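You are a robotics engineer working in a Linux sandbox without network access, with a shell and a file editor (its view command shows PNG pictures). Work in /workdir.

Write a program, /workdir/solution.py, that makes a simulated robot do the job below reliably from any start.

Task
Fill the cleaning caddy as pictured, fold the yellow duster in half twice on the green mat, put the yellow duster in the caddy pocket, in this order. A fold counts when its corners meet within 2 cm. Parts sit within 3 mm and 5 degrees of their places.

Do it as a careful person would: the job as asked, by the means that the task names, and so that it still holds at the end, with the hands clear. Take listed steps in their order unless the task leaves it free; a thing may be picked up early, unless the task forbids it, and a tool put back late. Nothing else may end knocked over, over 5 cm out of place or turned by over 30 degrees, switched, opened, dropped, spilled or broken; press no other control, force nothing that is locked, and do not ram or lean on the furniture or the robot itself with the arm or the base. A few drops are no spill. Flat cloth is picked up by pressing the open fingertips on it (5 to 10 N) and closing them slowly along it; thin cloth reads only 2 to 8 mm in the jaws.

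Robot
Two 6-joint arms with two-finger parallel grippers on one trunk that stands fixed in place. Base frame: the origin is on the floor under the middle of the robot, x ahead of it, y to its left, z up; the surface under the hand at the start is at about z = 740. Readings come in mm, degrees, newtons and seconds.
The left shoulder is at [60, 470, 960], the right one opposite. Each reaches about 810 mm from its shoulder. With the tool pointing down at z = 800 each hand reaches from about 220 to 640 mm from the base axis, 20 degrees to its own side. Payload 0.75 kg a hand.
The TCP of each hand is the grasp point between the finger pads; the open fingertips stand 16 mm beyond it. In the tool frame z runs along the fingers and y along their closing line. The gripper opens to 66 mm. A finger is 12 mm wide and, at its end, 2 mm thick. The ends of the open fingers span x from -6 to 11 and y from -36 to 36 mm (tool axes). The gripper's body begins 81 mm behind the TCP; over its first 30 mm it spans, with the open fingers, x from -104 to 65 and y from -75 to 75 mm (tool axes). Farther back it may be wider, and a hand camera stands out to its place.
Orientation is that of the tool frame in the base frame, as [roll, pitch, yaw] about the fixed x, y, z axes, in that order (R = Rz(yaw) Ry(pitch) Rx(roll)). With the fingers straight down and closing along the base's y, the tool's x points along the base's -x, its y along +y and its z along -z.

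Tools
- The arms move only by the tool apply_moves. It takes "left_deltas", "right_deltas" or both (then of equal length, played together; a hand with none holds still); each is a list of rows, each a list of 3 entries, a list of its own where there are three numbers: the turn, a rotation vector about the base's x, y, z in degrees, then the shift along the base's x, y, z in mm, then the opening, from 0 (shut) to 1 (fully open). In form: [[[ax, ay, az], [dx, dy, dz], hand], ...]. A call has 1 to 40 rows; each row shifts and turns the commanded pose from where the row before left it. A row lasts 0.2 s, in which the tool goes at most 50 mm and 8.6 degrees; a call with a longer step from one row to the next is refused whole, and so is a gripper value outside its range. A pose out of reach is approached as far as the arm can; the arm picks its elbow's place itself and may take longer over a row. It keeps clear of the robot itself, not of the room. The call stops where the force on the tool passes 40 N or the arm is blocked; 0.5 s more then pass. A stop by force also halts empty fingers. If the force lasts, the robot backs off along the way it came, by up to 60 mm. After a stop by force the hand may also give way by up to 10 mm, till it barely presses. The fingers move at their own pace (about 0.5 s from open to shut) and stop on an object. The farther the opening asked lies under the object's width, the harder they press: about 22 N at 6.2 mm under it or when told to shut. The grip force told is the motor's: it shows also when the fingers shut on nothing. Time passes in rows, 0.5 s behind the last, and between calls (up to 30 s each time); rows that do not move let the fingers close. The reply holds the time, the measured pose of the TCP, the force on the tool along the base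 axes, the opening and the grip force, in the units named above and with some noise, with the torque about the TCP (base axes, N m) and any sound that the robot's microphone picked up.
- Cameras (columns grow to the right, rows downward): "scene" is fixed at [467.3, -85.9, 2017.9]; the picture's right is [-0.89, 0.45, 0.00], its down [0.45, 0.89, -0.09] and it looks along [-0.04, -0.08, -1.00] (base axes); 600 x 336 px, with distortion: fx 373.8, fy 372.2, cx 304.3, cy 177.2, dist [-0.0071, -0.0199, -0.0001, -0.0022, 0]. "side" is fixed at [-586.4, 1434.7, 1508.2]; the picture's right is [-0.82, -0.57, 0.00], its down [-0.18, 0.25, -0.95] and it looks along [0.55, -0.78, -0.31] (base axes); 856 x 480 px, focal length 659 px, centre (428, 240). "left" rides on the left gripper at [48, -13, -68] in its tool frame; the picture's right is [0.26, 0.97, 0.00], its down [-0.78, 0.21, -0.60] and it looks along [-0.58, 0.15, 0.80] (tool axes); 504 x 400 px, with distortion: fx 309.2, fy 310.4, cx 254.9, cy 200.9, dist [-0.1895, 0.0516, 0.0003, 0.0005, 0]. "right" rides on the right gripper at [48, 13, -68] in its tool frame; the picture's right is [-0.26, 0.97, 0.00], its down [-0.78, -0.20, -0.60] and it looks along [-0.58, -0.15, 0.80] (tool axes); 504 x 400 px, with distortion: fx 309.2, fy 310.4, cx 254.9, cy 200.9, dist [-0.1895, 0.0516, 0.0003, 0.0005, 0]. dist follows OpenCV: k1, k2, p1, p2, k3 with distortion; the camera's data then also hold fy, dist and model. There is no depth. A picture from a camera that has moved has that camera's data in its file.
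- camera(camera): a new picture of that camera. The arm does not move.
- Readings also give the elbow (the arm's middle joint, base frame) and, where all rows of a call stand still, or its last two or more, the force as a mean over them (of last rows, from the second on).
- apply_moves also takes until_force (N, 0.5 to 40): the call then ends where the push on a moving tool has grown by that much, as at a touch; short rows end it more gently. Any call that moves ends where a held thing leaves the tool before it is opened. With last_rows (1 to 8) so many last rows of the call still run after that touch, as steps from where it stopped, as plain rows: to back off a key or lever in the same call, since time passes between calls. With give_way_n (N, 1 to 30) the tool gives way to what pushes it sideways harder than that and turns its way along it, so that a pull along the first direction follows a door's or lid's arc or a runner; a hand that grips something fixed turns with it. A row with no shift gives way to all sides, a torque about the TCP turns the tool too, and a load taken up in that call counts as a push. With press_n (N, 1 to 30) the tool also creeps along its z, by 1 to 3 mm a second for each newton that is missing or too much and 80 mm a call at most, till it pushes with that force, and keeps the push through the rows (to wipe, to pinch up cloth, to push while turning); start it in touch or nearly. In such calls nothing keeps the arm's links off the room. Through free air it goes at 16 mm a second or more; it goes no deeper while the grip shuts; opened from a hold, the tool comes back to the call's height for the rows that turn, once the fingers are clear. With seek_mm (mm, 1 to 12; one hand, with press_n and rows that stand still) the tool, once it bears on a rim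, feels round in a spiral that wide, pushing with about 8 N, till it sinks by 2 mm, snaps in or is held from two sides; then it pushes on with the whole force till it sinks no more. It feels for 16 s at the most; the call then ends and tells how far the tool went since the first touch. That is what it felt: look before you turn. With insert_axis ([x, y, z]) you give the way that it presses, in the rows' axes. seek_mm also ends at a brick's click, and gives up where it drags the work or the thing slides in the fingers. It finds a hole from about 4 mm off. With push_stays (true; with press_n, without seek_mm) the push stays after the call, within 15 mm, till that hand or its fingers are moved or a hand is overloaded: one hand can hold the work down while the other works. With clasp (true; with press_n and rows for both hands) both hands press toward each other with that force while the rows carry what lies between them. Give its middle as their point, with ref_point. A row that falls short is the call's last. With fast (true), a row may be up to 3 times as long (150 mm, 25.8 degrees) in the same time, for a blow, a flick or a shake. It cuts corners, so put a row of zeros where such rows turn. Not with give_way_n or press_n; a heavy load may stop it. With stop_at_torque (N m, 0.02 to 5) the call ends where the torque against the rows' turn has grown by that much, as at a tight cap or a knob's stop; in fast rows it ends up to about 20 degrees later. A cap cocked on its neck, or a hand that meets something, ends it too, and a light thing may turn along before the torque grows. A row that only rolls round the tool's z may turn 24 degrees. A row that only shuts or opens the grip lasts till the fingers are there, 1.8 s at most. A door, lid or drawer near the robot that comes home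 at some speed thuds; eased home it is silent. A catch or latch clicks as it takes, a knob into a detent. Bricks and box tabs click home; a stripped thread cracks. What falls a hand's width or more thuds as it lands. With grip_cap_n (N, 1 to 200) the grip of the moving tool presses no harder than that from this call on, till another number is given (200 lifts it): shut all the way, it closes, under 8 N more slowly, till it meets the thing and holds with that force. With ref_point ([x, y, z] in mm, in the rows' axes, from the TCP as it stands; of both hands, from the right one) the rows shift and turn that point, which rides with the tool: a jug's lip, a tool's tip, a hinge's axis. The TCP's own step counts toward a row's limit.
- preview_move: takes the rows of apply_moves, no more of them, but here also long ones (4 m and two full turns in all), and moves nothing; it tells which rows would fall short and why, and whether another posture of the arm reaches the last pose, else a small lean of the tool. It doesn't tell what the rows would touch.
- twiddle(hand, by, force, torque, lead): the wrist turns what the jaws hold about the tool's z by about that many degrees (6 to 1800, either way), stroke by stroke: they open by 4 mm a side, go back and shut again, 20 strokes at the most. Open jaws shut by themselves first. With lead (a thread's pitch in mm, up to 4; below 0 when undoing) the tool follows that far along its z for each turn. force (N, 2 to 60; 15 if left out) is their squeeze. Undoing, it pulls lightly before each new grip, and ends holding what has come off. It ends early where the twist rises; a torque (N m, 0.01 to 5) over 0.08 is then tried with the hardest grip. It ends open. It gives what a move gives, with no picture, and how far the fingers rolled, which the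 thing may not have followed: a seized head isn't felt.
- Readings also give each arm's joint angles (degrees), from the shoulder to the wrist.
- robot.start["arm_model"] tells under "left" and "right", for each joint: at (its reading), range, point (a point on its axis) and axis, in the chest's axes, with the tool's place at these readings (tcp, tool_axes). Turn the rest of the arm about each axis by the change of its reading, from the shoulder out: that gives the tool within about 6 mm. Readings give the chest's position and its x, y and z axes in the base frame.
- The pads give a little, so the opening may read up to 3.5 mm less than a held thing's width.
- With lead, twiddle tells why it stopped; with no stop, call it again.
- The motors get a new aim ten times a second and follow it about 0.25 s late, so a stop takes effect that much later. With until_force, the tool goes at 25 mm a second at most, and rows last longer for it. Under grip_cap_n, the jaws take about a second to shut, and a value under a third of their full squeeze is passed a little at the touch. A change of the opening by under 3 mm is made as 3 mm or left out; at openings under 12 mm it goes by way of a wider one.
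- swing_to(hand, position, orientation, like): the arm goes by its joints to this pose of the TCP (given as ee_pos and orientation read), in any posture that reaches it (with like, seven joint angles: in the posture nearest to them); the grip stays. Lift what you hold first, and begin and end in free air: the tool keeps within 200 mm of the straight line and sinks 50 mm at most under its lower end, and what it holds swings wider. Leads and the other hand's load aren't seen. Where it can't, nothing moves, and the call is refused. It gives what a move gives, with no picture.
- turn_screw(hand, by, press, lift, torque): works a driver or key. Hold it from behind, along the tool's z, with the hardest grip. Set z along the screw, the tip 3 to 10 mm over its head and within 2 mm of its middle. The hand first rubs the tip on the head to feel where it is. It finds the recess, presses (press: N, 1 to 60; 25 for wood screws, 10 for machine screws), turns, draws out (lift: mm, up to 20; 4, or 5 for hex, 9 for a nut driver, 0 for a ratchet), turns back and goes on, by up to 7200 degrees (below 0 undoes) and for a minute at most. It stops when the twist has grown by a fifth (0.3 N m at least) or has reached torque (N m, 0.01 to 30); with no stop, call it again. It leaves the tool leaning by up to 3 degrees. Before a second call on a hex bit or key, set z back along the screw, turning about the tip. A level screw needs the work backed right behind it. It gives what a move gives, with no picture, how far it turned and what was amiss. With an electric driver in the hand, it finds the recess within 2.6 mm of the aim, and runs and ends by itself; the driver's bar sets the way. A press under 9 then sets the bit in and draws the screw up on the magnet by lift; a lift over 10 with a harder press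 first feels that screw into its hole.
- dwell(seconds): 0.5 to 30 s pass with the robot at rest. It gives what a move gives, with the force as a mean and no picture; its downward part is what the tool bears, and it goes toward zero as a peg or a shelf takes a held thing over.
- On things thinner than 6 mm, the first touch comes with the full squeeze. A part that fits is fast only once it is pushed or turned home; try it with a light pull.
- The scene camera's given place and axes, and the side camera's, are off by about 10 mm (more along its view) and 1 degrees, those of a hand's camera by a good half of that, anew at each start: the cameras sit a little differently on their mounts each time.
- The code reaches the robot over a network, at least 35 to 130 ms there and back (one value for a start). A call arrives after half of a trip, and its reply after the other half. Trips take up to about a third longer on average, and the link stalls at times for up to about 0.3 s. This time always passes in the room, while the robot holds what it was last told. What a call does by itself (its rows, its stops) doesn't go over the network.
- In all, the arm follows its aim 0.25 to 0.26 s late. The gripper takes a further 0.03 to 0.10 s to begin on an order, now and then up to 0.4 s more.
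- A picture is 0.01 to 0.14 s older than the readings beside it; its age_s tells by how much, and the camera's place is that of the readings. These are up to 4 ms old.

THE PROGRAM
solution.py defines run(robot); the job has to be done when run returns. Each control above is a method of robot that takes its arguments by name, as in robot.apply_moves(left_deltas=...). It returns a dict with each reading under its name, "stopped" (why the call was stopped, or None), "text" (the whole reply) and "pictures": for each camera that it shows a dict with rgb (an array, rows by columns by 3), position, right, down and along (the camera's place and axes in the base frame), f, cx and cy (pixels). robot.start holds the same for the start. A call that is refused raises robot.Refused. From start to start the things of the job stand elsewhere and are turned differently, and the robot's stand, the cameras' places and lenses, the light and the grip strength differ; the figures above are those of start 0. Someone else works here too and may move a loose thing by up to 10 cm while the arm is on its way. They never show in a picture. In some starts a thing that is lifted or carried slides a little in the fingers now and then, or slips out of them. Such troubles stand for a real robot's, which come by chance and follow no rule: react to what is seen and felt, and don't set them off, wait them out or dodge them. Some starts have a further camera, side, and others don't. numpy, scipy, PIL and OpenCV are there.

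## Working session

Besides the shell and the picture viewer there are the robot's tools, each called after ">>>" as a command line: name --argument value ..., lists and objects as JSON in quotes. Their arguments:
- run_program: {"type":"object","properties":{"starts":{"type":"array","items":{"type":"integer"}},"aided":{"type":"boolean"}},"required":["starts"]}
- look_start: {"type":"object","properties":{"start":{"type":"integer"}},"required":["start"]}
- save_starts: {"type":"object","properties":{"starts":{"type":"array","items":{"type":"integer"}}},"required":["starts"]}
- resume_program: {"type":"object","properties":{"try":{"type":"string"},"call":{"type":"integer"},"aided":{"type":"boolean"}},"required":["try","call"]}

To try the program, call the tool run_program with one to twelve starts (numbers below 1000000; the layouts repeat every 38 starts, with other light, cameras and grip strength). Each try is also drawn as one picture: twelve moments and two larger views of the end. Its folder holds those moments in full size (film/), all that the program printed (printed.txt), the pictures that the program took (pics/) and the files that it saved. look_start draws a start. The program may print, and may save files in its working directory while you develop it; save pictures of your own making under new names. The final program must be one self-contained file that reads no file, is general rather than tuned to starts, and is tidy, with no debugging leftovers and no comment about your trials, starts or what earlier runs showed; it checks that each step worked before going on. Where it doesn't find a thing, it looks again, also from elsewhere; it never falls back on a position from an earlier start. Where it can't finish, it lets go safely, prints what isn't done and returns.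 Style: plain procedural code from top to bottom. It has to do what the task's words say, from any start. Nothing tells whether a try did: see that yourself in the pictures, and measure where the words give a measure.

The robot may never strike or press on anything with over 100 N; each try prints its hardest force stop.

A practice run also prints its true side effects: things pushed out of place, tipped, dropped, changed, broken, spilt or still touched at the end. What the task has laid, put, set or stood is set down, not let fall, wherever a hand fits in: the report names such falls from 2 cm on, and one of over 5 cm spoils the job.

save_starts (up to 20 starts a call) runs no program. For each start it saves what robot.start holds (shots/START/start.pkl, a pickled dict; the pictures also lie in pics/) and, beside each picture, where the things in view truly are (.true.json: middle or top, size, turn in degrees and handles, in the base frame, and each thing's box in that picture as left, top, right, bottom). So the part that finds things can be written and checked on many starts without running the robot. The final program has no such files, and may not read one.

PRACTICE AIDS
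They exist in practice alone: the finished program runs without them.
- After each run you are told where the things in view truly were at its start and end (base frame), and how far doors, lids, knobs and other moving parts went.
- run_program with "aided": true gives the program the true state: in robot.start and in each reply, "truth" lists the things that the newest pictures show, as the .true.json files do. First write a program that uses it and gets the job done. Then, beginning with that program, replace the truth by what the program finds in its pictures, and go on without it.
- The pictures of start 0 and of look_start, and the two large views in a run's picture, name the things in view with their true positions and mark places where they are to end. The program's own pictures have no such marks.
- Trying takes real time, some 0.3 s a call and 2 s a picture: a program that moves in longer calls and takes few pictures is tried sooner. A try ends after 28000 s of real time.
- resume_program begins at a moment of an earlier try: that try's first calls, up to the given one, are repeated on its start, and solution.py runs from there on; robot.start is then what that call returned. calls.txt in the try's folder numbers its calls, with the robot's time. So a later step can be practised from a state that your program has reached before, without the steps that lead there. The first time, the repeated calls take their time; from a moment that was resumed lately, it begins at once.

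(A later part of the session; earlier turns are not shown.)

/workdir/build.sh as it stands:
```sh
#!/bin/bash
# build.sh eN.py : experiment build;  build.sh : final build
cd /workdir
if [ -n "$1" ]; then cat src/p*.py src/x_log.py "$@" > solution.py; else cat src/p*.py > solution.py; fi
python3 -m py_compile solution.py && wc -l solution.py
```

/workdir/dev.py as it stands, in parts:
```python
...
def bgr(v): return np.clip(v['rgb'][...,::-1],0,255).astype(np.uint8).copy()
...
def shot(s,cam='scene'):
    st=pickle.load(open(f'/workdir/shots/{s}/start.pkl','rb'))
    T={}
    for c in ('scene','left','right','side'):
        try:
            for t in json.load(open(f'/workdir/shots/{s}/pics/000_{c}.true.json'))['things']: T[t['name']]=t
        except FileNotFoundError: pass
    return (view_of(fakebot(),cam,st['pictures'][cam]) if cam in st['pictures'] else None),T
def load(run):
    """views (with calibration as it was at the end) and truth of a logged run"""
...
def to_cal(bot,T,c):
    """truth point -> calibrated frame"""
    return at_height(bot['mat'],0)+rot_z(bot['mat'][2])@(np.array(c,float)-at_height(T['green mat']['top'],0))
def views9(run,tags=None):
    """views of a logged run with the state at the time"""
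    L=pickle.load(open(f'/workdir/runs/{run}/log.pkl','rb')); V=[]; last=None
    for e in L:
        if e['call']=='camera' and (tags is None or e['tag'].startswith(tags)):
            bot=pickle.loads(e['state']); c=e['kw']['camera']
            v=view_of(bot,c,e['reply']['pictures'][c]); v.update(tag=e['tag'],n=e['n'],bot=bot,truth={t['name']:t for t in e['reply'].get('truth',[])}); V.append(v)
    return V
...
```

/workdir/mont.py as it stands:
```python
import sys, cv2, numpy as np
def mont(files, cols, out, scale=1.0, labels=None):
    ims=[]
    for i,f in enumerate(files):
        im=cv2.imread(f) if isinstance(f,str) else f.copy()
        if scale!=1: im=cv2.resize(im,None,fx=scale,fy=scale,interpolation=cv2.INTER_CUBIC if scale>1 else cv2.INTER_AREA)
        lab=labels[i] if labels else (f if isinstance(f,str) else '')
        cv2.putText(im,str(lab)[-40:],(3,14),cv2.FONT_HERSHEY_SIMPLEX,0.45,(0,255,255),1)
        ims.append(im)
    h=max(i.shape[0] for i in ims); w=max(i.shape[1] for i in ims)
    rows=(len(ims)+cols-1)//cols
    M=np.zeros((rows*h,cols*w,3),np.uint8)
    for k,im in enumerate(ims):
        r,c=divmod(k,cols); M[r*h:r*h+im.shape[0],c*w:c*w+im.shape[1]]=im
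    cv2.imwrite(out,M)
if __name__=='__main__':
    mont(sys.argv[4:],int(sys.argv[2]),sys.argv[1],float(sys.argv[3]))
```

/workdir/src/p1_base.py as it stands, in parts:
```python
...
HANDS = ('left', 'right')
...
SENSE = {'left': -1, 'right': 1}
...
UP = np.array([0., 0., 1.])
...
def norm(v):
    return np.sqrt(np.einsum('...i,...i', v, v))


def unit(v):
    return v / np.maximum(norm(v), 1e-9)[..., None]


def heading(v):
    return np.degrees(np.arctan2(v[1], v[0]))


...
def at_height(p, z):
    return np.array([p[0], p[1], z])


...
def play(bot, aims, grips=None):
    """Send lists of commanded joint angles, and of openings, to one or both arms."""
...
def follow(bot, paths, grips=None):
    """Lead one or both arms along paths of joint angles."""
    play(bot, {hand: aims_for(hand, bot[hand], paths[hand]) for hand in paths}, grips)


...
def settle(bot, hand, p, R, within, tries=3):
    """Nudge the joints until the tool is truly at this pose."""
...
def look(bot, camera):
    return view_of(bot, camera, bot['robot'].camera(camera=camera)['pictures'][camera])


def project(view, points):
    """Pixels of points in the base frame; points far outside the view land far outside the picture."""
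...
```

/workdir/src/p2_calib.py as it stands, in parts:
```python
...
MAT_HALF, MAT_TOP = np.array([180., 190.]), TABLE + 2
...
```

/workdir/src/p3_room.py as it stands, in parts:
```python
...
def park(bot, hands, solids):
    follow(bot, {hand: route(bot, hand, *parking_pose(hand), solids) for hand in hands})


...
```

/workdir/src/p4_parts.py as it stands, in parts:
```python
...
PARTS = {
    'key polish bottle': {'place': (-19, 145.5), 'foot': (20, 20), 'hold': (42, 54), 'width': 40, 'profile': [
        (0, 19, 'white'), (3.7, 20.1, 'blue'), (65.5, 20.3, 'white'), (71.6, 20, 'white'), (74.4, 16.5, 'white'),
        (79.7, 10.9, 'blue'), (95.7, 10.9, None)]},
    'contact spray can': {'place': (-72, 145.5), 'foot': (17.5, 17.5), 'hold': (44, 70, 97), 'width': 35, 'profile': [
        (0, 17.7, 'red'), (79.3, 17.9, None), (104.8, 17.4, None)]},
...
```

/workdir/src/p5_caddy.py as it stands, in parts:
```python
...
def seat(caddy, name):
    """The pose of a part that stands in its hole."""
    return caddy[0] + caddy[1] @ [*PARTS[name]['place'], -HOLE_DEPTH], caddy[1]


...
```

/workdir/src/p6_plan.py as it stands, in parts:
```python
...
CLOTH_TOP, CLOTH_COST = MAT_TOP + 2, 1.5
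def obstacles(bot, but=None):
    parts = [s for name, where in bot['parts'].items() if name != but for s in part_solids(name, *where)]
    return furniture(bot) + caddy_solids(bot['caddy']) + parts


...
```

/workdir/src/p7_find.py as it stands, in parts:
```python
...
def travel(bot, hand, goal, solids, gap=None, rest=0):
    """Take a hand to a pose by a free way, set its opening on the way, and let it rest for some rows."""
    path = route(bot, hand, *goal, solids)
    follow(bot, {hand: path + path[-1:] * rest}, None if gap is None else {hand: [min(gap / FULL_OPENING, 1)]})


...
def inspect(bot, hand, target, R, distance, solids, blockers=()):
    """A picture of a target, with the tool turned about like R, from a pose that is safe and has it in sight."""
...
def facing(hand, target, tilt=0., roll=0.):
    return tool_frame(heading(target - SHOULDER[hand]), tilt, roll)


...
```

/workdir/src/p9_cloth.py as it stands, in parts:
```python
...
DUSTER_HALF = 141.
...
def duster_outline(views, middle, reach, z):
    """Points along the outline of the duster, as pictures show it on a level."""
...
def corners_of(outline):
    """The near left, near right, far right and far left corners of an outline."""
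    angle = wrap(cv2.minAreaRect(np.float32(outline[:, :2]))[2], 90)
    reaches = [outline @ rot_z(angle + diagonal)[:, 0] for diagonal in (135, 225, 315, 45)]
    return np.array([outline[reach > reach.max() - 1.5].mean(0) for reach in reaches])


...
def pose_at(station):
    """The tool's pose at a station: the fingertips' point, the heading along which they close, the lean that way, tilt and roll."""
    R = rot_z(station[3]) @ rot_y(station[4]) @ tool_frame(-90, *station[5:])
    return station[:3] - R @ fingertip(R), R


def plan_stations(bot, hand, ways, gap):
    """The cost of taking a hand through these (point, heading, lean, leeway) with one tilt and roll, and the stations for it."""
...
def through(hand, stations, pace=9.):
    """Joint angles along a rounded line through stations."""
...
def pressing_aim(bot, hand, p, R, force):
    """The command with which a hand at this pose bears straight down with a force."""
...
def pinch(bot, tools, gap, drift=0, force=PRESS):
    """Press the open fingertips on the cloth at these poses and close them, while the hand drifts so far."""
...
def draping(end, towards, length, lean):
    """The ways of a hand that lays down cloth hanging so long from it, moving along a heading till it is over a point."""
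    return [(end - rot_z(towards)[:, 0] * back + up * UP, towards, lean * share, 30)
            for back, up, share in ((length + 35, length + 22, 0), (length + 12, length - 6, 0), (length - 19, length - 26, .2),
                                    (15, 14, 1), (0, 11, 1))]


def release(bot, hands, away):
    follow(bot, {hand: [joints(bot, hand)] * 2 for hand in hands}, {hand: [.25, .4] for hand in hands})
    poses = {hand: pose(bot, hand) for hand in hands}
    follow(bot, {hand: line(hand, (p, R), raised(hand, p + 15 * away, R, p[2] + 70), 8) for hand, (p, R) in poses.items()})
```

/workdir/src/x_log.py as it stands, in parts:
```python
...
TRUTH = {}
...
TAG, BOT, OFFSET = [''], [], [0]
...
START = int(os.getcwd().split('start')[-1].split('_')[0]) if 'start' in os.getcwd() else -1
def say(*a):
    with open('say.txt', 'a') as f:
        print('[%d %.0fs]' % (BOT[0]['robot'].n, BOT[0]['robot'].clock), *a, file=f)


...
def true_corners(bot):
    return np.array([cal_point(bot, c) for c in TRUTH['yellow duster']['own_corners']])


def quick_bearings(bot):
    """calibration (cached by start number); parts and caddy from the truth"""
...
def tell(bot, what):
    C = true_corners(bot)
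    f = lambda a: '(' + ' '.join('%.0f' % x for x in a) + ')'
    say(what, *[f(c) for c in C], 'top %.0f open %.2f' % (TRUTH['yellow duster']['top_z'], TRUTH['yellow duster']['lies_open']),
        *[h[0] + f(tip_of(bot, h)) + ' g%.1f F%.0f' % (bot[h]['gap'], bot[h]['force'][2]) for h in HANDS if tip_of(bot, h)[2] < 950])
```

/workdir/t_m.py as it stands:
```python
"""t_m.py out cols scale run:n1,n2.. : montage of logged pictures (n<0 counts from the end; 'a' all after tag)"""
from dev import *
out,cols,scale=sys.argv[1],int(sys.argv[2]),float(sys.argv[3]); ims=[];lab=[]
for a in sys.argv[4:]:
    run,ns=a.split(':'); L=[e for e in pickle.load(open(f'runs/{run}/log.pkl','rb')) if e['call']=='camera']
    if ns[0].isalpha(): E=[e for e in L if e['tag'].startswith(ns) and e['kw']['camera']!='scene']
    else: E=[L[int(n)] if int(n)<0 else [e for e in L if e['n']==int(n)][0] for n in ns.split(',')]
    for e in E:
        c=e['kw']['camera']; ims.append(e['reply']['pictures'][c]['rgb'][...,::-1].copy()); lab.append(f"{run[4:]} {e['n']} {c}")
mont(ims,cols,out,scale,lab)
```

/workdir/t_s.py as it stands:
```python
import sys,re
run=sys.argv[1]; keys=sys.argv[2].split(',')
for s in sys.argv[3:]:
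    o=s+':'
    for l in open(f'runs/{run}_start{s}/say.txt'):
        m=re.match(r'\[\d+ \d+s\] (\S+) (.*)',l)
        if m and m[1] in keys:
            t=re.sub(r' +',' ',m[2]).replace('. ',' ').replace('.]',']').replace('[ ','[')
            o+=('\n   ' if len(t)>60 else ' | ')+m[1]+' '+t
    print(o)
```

```bash
cd /workdir; for s in 25 63 101 139 6 44 82 120 24 62 100 138; do python3 t_s.py 019 first,RESULT,second,RESULT2 $s | tr -d '\n' | cut -c1-200; grep -h closed2 runs/019_start$s/say.txt | sed 's/.*open//'; done;  python3 t_m.py v/a.png 5 0.7 "019_start63:yellow duster 2" "019_start82:yellow duster 2" "019_start24:yellow duster 2"  "019_start120:yellow duster 2"; grep -h pressed runs/019_start138/say.txt | tail -1
```

```text
25: | first 12 40 25 | RESULT [-2 -3 2] [4 -2 2] top 756.0 | second 70 40
63: | first 12 32 25 | RESULT [-2 -2 2] [3 -1 1] top 757.0 | second 70 58 | RESULT2 [-12 -201 0] [68 -100 1] [53 -92 26] max 201 top 785.0
 0.44 r(420 -6 743) g8.1 F3
101: | first 6 40 25 | RESULT [1 -4 2] [3 -3 1] top 756.0 | second 45 40 | RESULT2 [-13 -122 0] [44 -97 1] [107 -70 0] max 131 top 775.0
 0.48 r(398 -7 744) g5.0 F4
139: | first 12 40 25 | RESULT [-3 -4 2] [3 -3 1] top 757.0 | second 25 40 | RESULT2 [-39 -84 1] [5 -61 0] [32 -21 0] max 95 top 781.0
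 0.50 r(381 -9 744) g2.2 F2
6: | first 12 32 25 | RESULT [-2 -4 2] [3 -3 1] top 757.0 | second 100 40
44: | first 6 40 25 | RESULT [-1 -4 2] [3 -3 1] top 757.0 | second 12 40 | RESULT2 [31 -86 2] [20 -54 0] [8 -16 19] max 91 top 773.0
 0.50 r(366 21 743) g1.6 F6
82: | first 12 40 25 | RESULT [-2 -4 2] [2 -3 1] top 757.0 | second 45 58 | RESULT2 [12 -18 2] [-38 -43 0] [1 -16 4] max 57 top 779.0
 0.43 r(399 22 744) g3.0 F5
120: | first 12 32 25 | RESULT [-3 -1 2] [5 -1 1] top 756.0 | second 25 58 | RESULT2 [0 -13 -3] [30 -53 -3] [36 -20 -3] max 61 top 782.0
 0.45 r(379 18 743) g2.9 F2
24: | first 6 40 25 | RESULT [-2 -3 2] [6 -1 2] top 756.0 | second 70 40 | RESULT2 [-105 -201 0] [-19 -140 0] [-21 -89 0] max 227 top 797.0
 0.49 r(427 -95 744) g1.8 F3
62: | first 12 40 25 | RESULT [-2 -1 2] [8 -0 1] top 756.0 | second 45 40 | RESULT2 [-18 -127 0] [74 -100 0] [56 -49 1] max 128 top 791.0
 0.48 r(406 -99 743) g1.8 F3
100: | first 12 32 25 | RESULT [-8 1 2] [10 4 0] top 764.0 | second 125 40 | RESULT2 [22 -247 0] [17 -91 29] [13 -84 28] max 248 top 784.0
 0.49 r(483 -87 744) g2.2 F6
138: | first 6 40 25 | RESULT [-0 -3 2] [9 -1 0] top 756.0 | second 25 40 | RESULT2 [-35 -98 0] [46 -77 0] [65 -35 2] max 118 top 780.0
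 0.48 r(387 -100 743) g4.9 F4
[38 115s] pressed (397 5 743) (361 -93 743) (443 -74 743) (462 -31 745) top 780 open 0.30 r(416 -163 747) g65.7 F17
```

View /workdir/v/a.png

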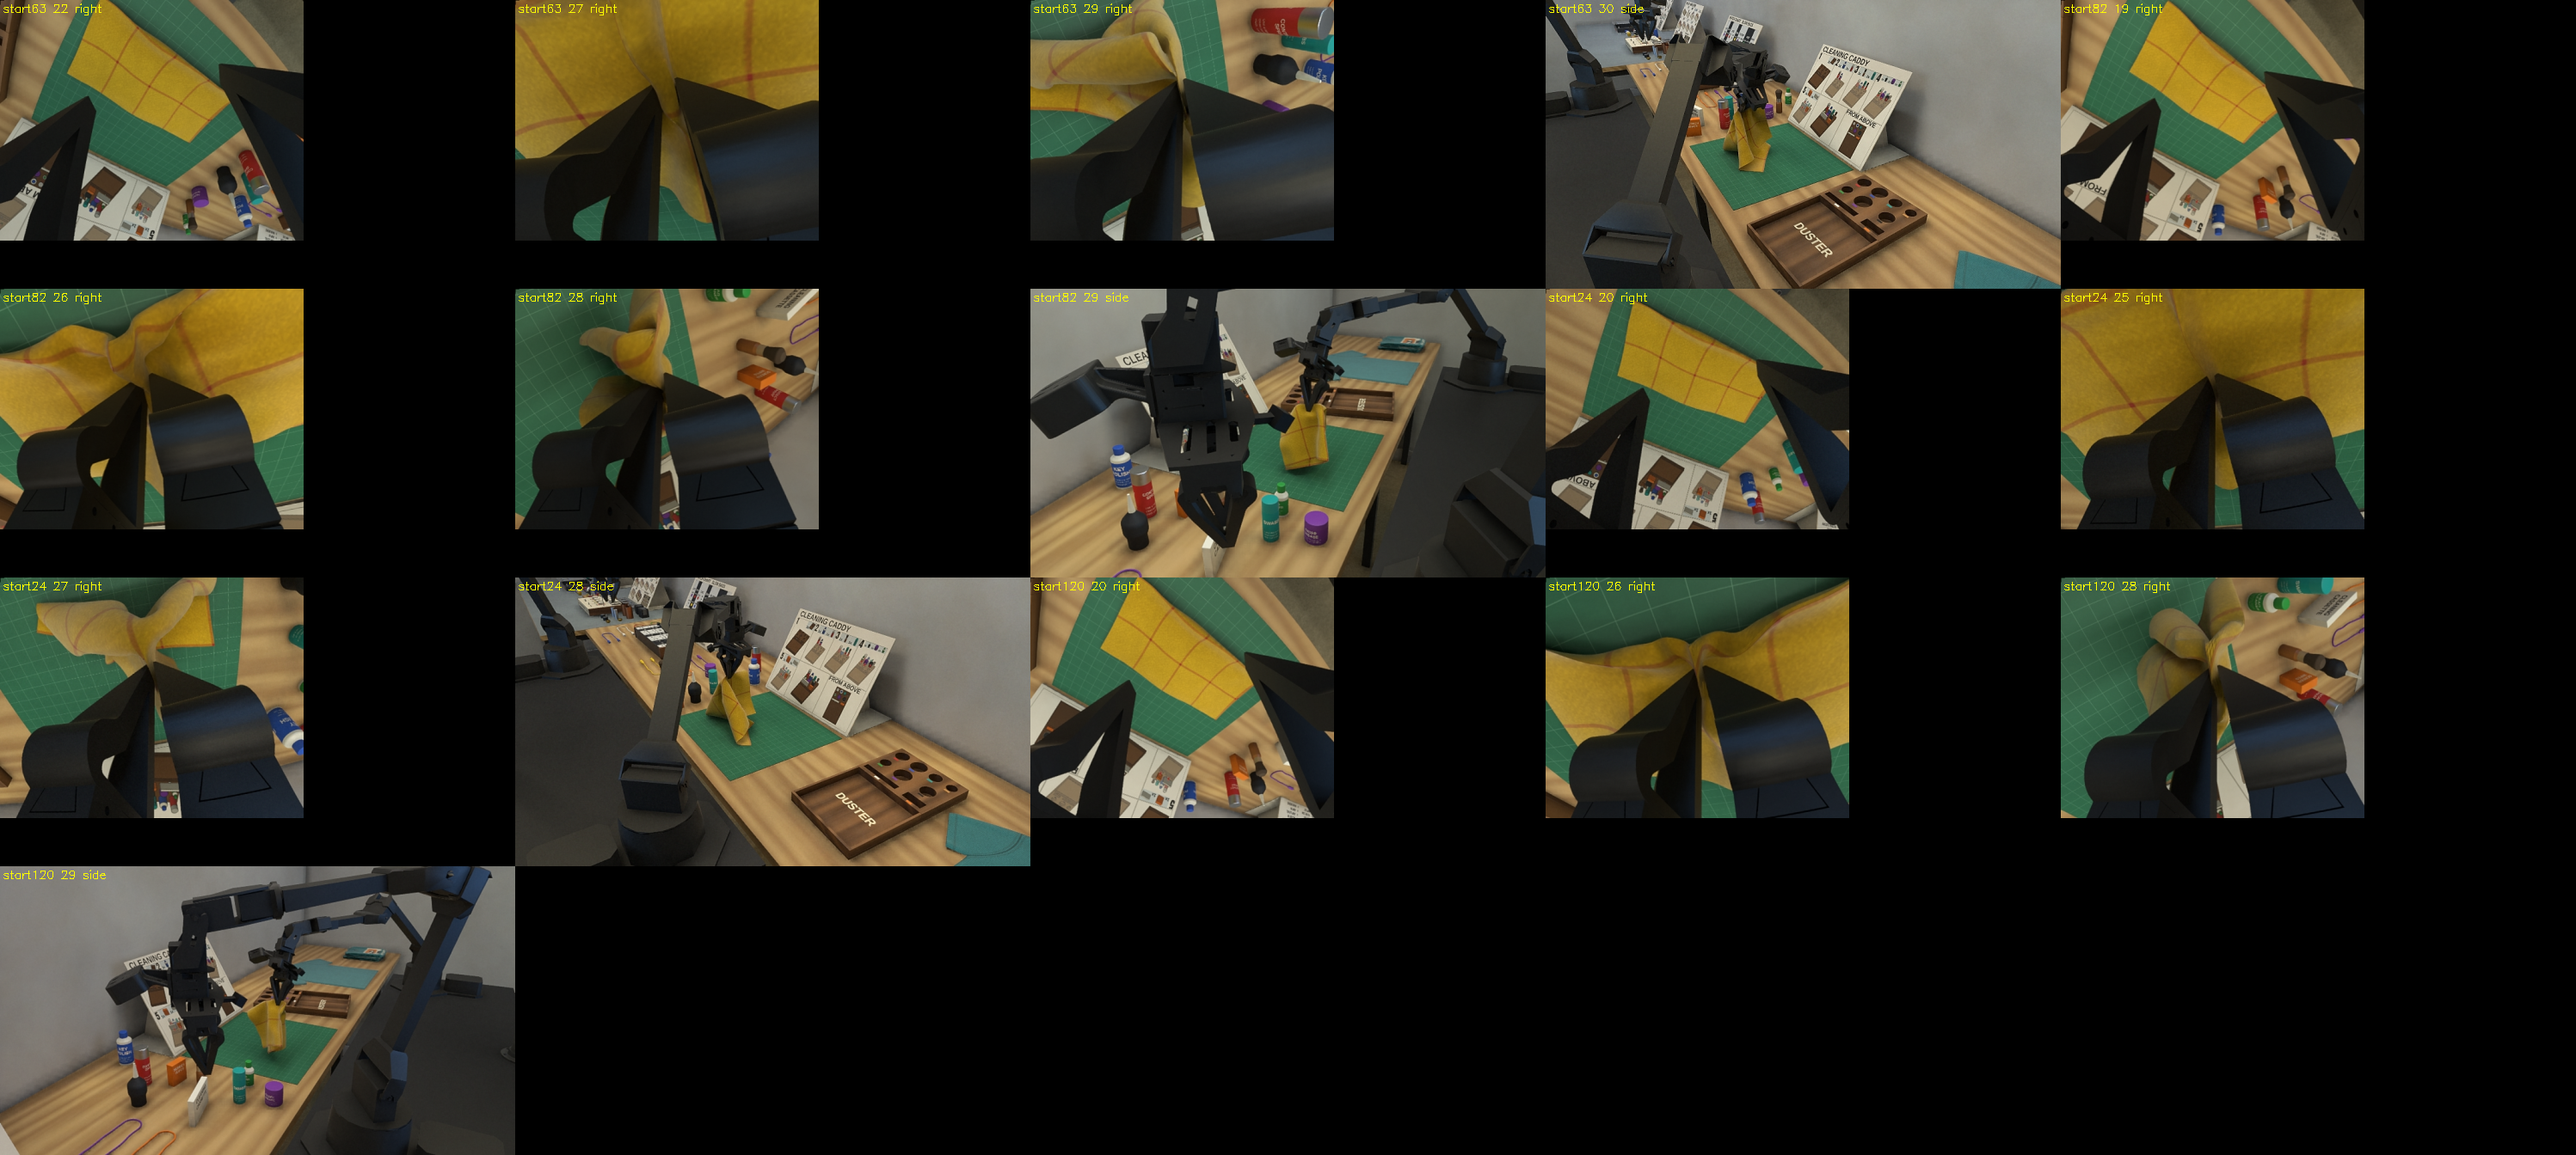

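```bash
cd /workdir && cat > t_g.py <<'EOF'
from dev import *
ims=[];lab=[]
for s in (25,138,120,6):
    V=[v for v in views9(f'018_start{s}',('yellow duster 2',))]
    for v in V[-2:]:
        cs=np.array([to_cal(v['bot'],{**{t['name']:t for t in pickle.load(open(f'shots/{s%38}/start.pkl','rb')).get('truth',[])},**shot(s%38)[1]},c) for c in v['truth']['yellow duster']['own_corners']])
        c=cs[0]+[-55,-35,8]; u=project(v,c); r=95*310/norm(c-v['p']); k=230/r
        M=np.array([[k,0,230-k*u[0]],[0,k,230-k*u[1]]]); im=np.uint8(np.clip(cv2.warpAffine(bgr(v),M,(460,460),flags=cv2.INTER_CUBIC)*1.25,0,255))
        for i,q in enumerate(project(v,cs)): cv2.circle(im,tuple(int(x) for x in np.clip(M@np.r_[q,1],-999,999)),3,[(255,0,0),(255,255,0),(255,0,255),(255,255,255)][i],-1)
        ims.append(im); lab.append(f'{s} {v["n"]}')
mont(ims,4,'v/a.png',1,lab)
EOF
python3 t_g.py; for s in 25 138 6; do grep -E "pressed|closed2|apex2|there2|up2" runs/018_start$s/say.txt | sed -n 2,6p | cut -c1-150; done
```

```text
[27 65s] pressed (485 138 743) (489 -144 743) (499 -144 744) (482 136 745) top 756 open 0.54 r(439 -128 743) g49.6 F13
[28 68s] closed2 (486 131 743) (472 -132 743) (486 -132 749) (483 129 745) top 764 open 0.49 r(440 -108 743) g3.0 F3
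[31 73s] apex2 (499 19 743) (478 -192 847) (492 -189 852) (497 16 745) top 871 open 0.40 r(439 -174 850) g3.0 F-2
[33 79s] there2 (498 25 743) (485 -43 759) (498 -40 763) (496 22 745) top 790 open 0.27 r(443 -27 757) g3.0 F2
[36 83s] up2 (498 25 743) (482 -1 762) (495 23 746) (496 22 745) top 772 open 0.27 r(442 -18 814) g30.1 F-5
[27 64s] pressed (475 49 743) (503 -232 743) (509 -233 745) (474 46 745) top 756 open 0.54 r(448 -217 742) g60.0 F12
[28 67s] closed2 (474 50 743) (488 -215 744) (494 -213 748) (474 47 745) top 764 open 0.49 r(446 -193 743) g3.4 F3
[31 72s] apex2 (496 -43 743) (493 -260 851) (499 -258 854) (497 -49 745) top 872 open 0.40 r(449 -243 851) g3.4 F-3
[33 78s] there2 (496 -43 743) (493 -122 761) (497 -121 763) (497 -48 745) top 790 open 0.28 r(446 -104 756) g3.4 F2
[36 81s] up2 (496 -43 743) (489 -84 767) (497 -54 747) (497 -48 745) top 779 open 0.28 r(444 -95 815) g30.4 F-4
[27 62s] pressed (488 169 743) (486 -112 743) (495 -113 743) (487 167 745) top 756 open 0.53 r(435 -92 744) g59.7 F12
[28 65s] closed2 (485 171 743) (481 -84 743) (488 -85 747) (484 169 745) top 767 open 0.47 r(440 -66 744) g3.2 F5
[31 71s] apex2 (499 20 743) (478 -191 843) (483 -192 845) (499 17 745) top 870 open 0.40 r(436 -173 850) g2.9 F-2
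[33 77s] there2 (498 33 743) (488 -51 754) (493 -52 756) (498 29 745) top 791 open 0.28 r(444 -35 757) g2.9 F1
[36 80s] up2 (498 33 743) (489 -11 763) (502 14 746) (498 29 745) top 783 open 0.28 r(444 -23 819) g29.9 F-3
```

View /workdir/v/a.png

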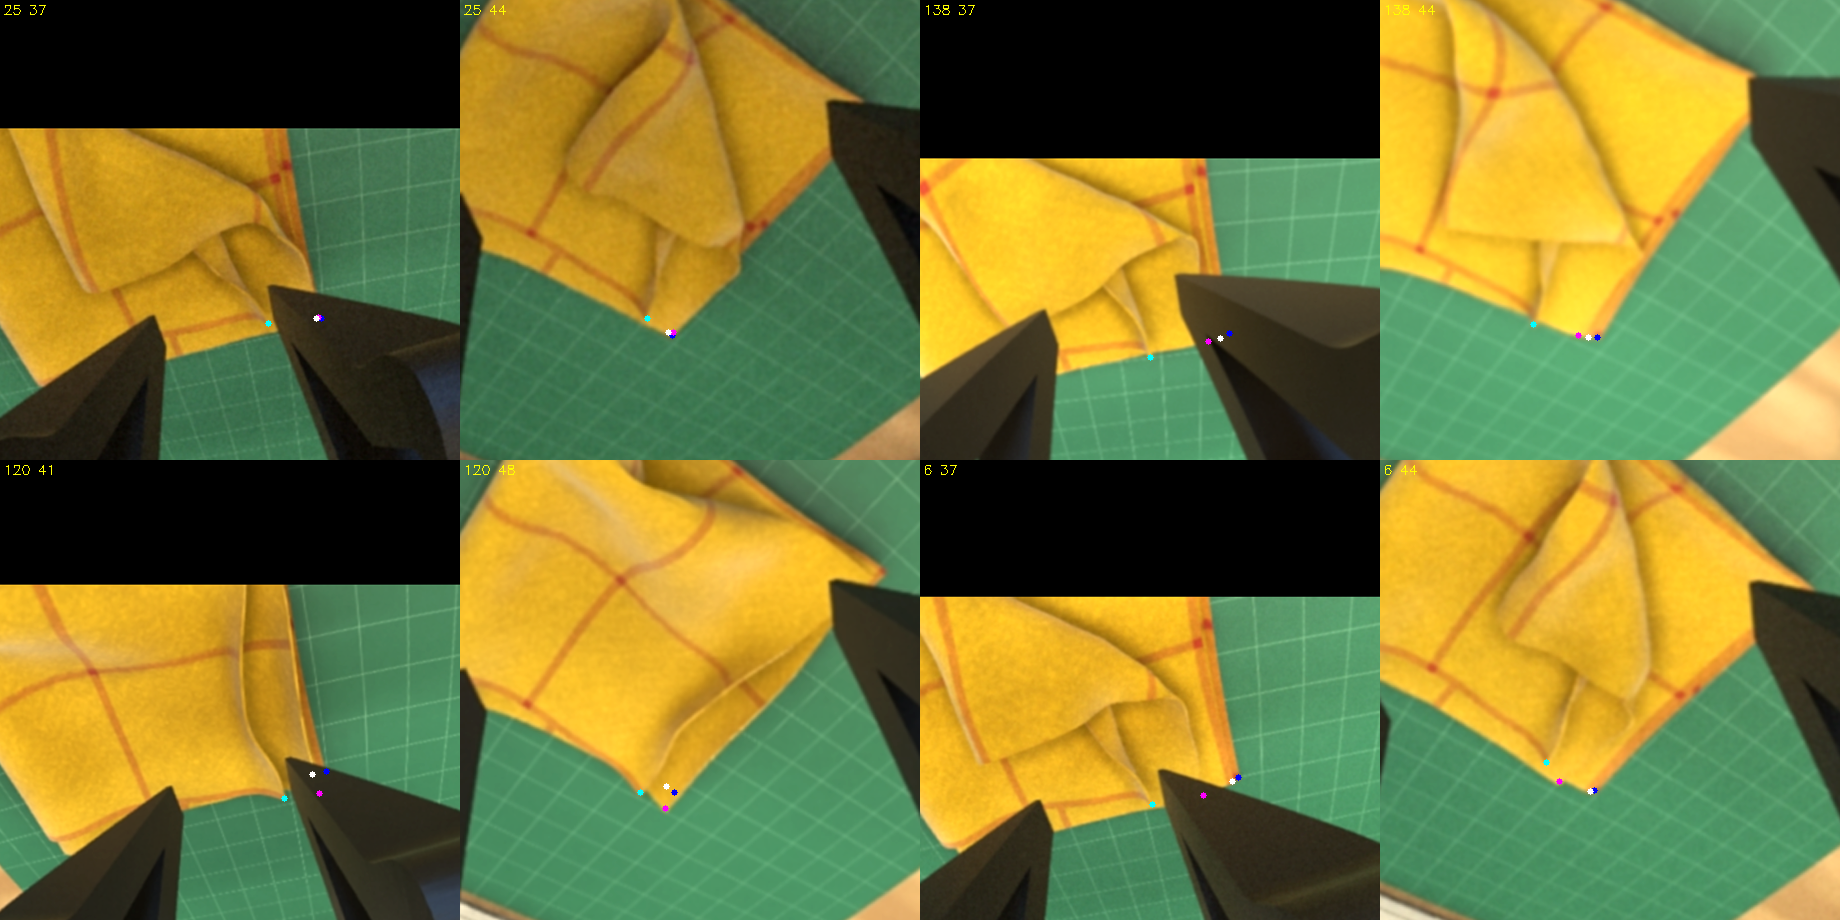

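```bash
cd /workdir && cat > x_cloth.py <<'EOF'
STARTS = [25, 63, 101, 139, 6, 44, 82, 120, 24, 62, 100, 138]


def result(bot, label):
    C = true_corners(bot)
    say(label, *[(c - C[0]).round() for c in C[1:]], 'max %.0f' % max(norm(a - b) for a in C for b in C), 'top', TRUTH['yellow duster']['top_z'])


def observe(bot, z):
    park(bot, HANDS, obstacles(bot))
    view = look(bot, 'scene')
    bot['outline'] = duster_outline([view], bot['mat'], 210, z)
    C = corners_of(bot['outline'])
    say('seen', *C[:, :2].round())
    return C


def axes_of(C):
    return unit(C[3] + C[2] - C[0] - C[1]), unit(C[0] + C[3] - C[1] - C[2])


def go(bot, plans, pace=9, rest=2):
    follow(bot, {h: (lambda p: p + p[-1:] * rest)(through(h, plans[h], pace)) for h in plans})


def first_fold(bot, inset=9, gap=40, lean=25):
    quick_bearings(bot)
    bot['parts'] = {n: seat(bot['caddy'], n) for n in PARTS}
    TAG[0] = 'yellow duster 1'
    C = observe(bot, CLOTH_TOP)
    u, v = axes_of(C)
    mat = at_height(bot['mat'], MAT_TOP)
    spine = at_height([max(345, mat[0] - 140), np.clip(C.mean(0)[1], mat[1] - 35, mat[1] + 35)], MAT_TOP)
    L = DUSTER_HALF - gap / 2
    plans = {}
    for h in HANDS:
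        side = -SENSE[h] * v * (DUSTER_HALF - inset)
        a = C.mean(0) + side
        ways = [(a, heading(-u), 0, 0), (a + L * UP, heading(-u), 0, 30)] + draping(spine + side + u * gap / 2, heading(-u), L, lean)
        cost, plans[h] = plan_stations(bot, h, ways, gap)
    pinch(bot, {h: pose_at(plans[h][0]) for h in HANDS}, gap)
    go(bot, {h: plans[h][:3] for h in HANDS})
    go(bot, {h: plans[h][2:] for h in HANDS}, 7)
    release(bot, HANDS, -u)
    T = true_corners(bot)
    say('RESULT', (T[3] - T[0]).round(), (T[2] - T[1]).round(), 'top', TRUTH['yellow duster']['top_z'])
    TAG[0] = 'yellow duster 2'
    return observe(bot, MAT_TOP + 4)


def brush(bot, a, b, lean=0):
    """closed fingers from a to b"""
    h = heading(b - a)
    cost, plan = plan_stations(bot, 'right', [(a + 30 * UP, h, lean, 30), (a, h, lean, 30), (a + (b - a) * .1, h, lean, 30), (b, h, lean, 30), (b + 40 * UP, h, lean, 30)], 0)
    travel(bot, 'right', pose_at(plan[0]), obstacles(bot), gap=0)
    go(bot, {'right': plan[:2]}, 6)
    settle(bot, 'right', *pose_at(plan[1]), 1)
    go(bot, {'right': plan[1:4]}, 6)
    tell(bot, 'brushed')
    go(bot, {'right': plan[3:]}, 8)
EOF
cat > e8.py <<'EOF'
V = [('force', (12, 40, 0), (18, 40, 0), (25, 40, 0)), ('S', .5, 8, 50, 4, 0), ('flip', .55, 8, 50, 4, 0), ('flip', .5, 8, 36, 6, 0),
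     ('force', (12, 40, 30), (18, 40, 30), (7, 40, 30)), ('S', .5, 8, 36, 6, 0), ('S', .6, 8, 50, 4, -25), ('flip', .65, 8, 42, 5, 0),
     ('force', (12, 62, 0), (18, 62, 0), (12, 26, 0)), ('S', .4, 8, 42, 5, 20), ('flip', .5, 8, 42, 5, 20), ('S', .5, 6, 30, 7, 0)]


def experiment(bot):
    C = first_fold(bot)
    kind, *args = V[STARTS.index(START)]
    say('second', kind, *args)
    u, v = axes_of(C)
    mat = at_height(bot['mat'], MAT_TOP)
    if kind == 'force':
        for (force, gap, tilt), dy in zip(args, (0, -80, 70)):
            T0 = true_corners(bot)
            a = at_height(T0.mean(0) - u * 50 + v * dy, MAT_TOP + 3)
            cost, plan = plan_stations(bot, 'right', [(a, heading(-v), 0, 0), (a + 40 * UP, heading(-v), 0, 0)], gap)
            if tilt:
                plan[:, 5] = tilt
            try:
                pinch(bot, {'right': pose_at(plan[0])}, gap, force=force)
            except Trouble as t:
                say('TRIAL', t)
            T1, g = true_corners(bot), bot['right']['gap']
            go(bot, {'right': plan})
            T2 = true_corners(bot)
            say('TRIAL', force, gap, tilt, 'g', g, 'closed', ((T1 - T0) @ v).round(), 'lifted', ((T2 - T0) @ v).round())
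            look(bot, 'right')
            go(bot, {'right': plan[::-1]})
            p, R = pose_at(plan[0])
            play(bot, {'right': [pressing_aim(bot, 'right', p, R, 3)] * 8}, {'right': np.linspace(14, 66, 8) / 66})
            go(bot, {'right': plan})
        return
    share, out, gap, side, lean = args
    T = true_corners(bot)
    left, right = (T[0] + T[3]) / 2, (T[1] + T[2]) / 2
    edge = right - u * 138 * share
    near = bot['outline'][np.abs((bot['outline'] - edge) @ u) < 8]
    a = at_height(edge + v * (np.min((near - edge) @ v) + gap / 2 - out), MAT_TOP + 2)
    held, bite = a + v * gap / 2, gap - out
    R = heading(-v)
    if kind == 'flip':
        drag = max(0, left[1] - min(10, mat[1] + 30))
        end = at_height(left - u * 138 * share - v * drag, MAT_TOP)
        ways = [(a, R, -side, 0), (held + 40 * UP, R, 0, 20), (end - v * 183 + 108 * UP, R, 0, 30),
                (end - v * 155 + 103 * UP, R, 0, 30), (end - v * (bite + 20) + 22 * UP, R, -lean, 30), (end - v * bite + 15 * UP, R, -lean, 30)]
        stop, outward, marks = 3, v, (0, 3)
    else:
        end = at_height(right - u * 138 * share + v * (mat[1] - 160 - right[1]), MAT_TOP)
        L = 282 - bite
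        ways = [(a, R, -side, 0), (held + v * 30 + 100 * UP, R, 0, 30), (end - v * 25 + (L + 20) * UP, R, 0, 30), (end + (L - 8) * UP, R, 0, 30), (end + v * 30 + (L - 30) * UP, R, 0, 30),
                (end + v * 160 + 108 * UP, R, 0, 30),
                (end + v * 125 + 95 * UP, R, 0, 30), (end + v * (bite + 15) + 24 * UP, R, lean, 30), (end + v * bite + 15 * UP, R, lean, 30)]
        stop, outward, marks = 6, -v, (0, 3)
    cost, plan = plan_stations(bot, 'right', ways, gap)
    say('plan', round(cost, 1), plan[:, 4], plan[0, 5:])
    pinch(bot, {'right': pose_at(plan[0])}, gap, v * gap / 2)
    tell(bot, 'closed2')
    look(bot, 'right')
    plan[0, :3] = held
    if kind == 'S':
        go(bot, {'right': plan[:3]}, rest=4)
        tell(bot, 'hang2')
        look(bot, 'right')
    go(bot, {'right': plan[2 * (kind == 'S'):stop]})
    tell(bot, 'apex2')
    look(bot, 'right')
    T = true_corners(bot)
    shift = at_height((T[0] + T[3]) / 2 - u * 138 * share - end, 0)
    plan[stop + 1:, :3] += shift
    end = end + shift
    go(bot, {'right': plan[stop - 1:]}, 7)
    tell(bot, 'there2')
    release(bot, ['right'], outward)
    result(bot, 'RESULT2')
    centre = end + u * 138 * (share - .5) - outward * 70
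    inspect(bot, 'right', centre, facing('right', centre), 210, obstacles(bot))
    for place in (.9, .5, .12):
        p = at_height(end + u * 138 * (share - place), MAT_TOP + 10)
        brush(bot, p - outward * 75, p + outward * 8)
        result(bot, 'BRUSH')
    inspect(bot, 'right', centre, facing('right', centre), 210, obstacles(bot))
EOF
./build.sh x_cloth.py e8.py
```

```text
2026 solution.py
```

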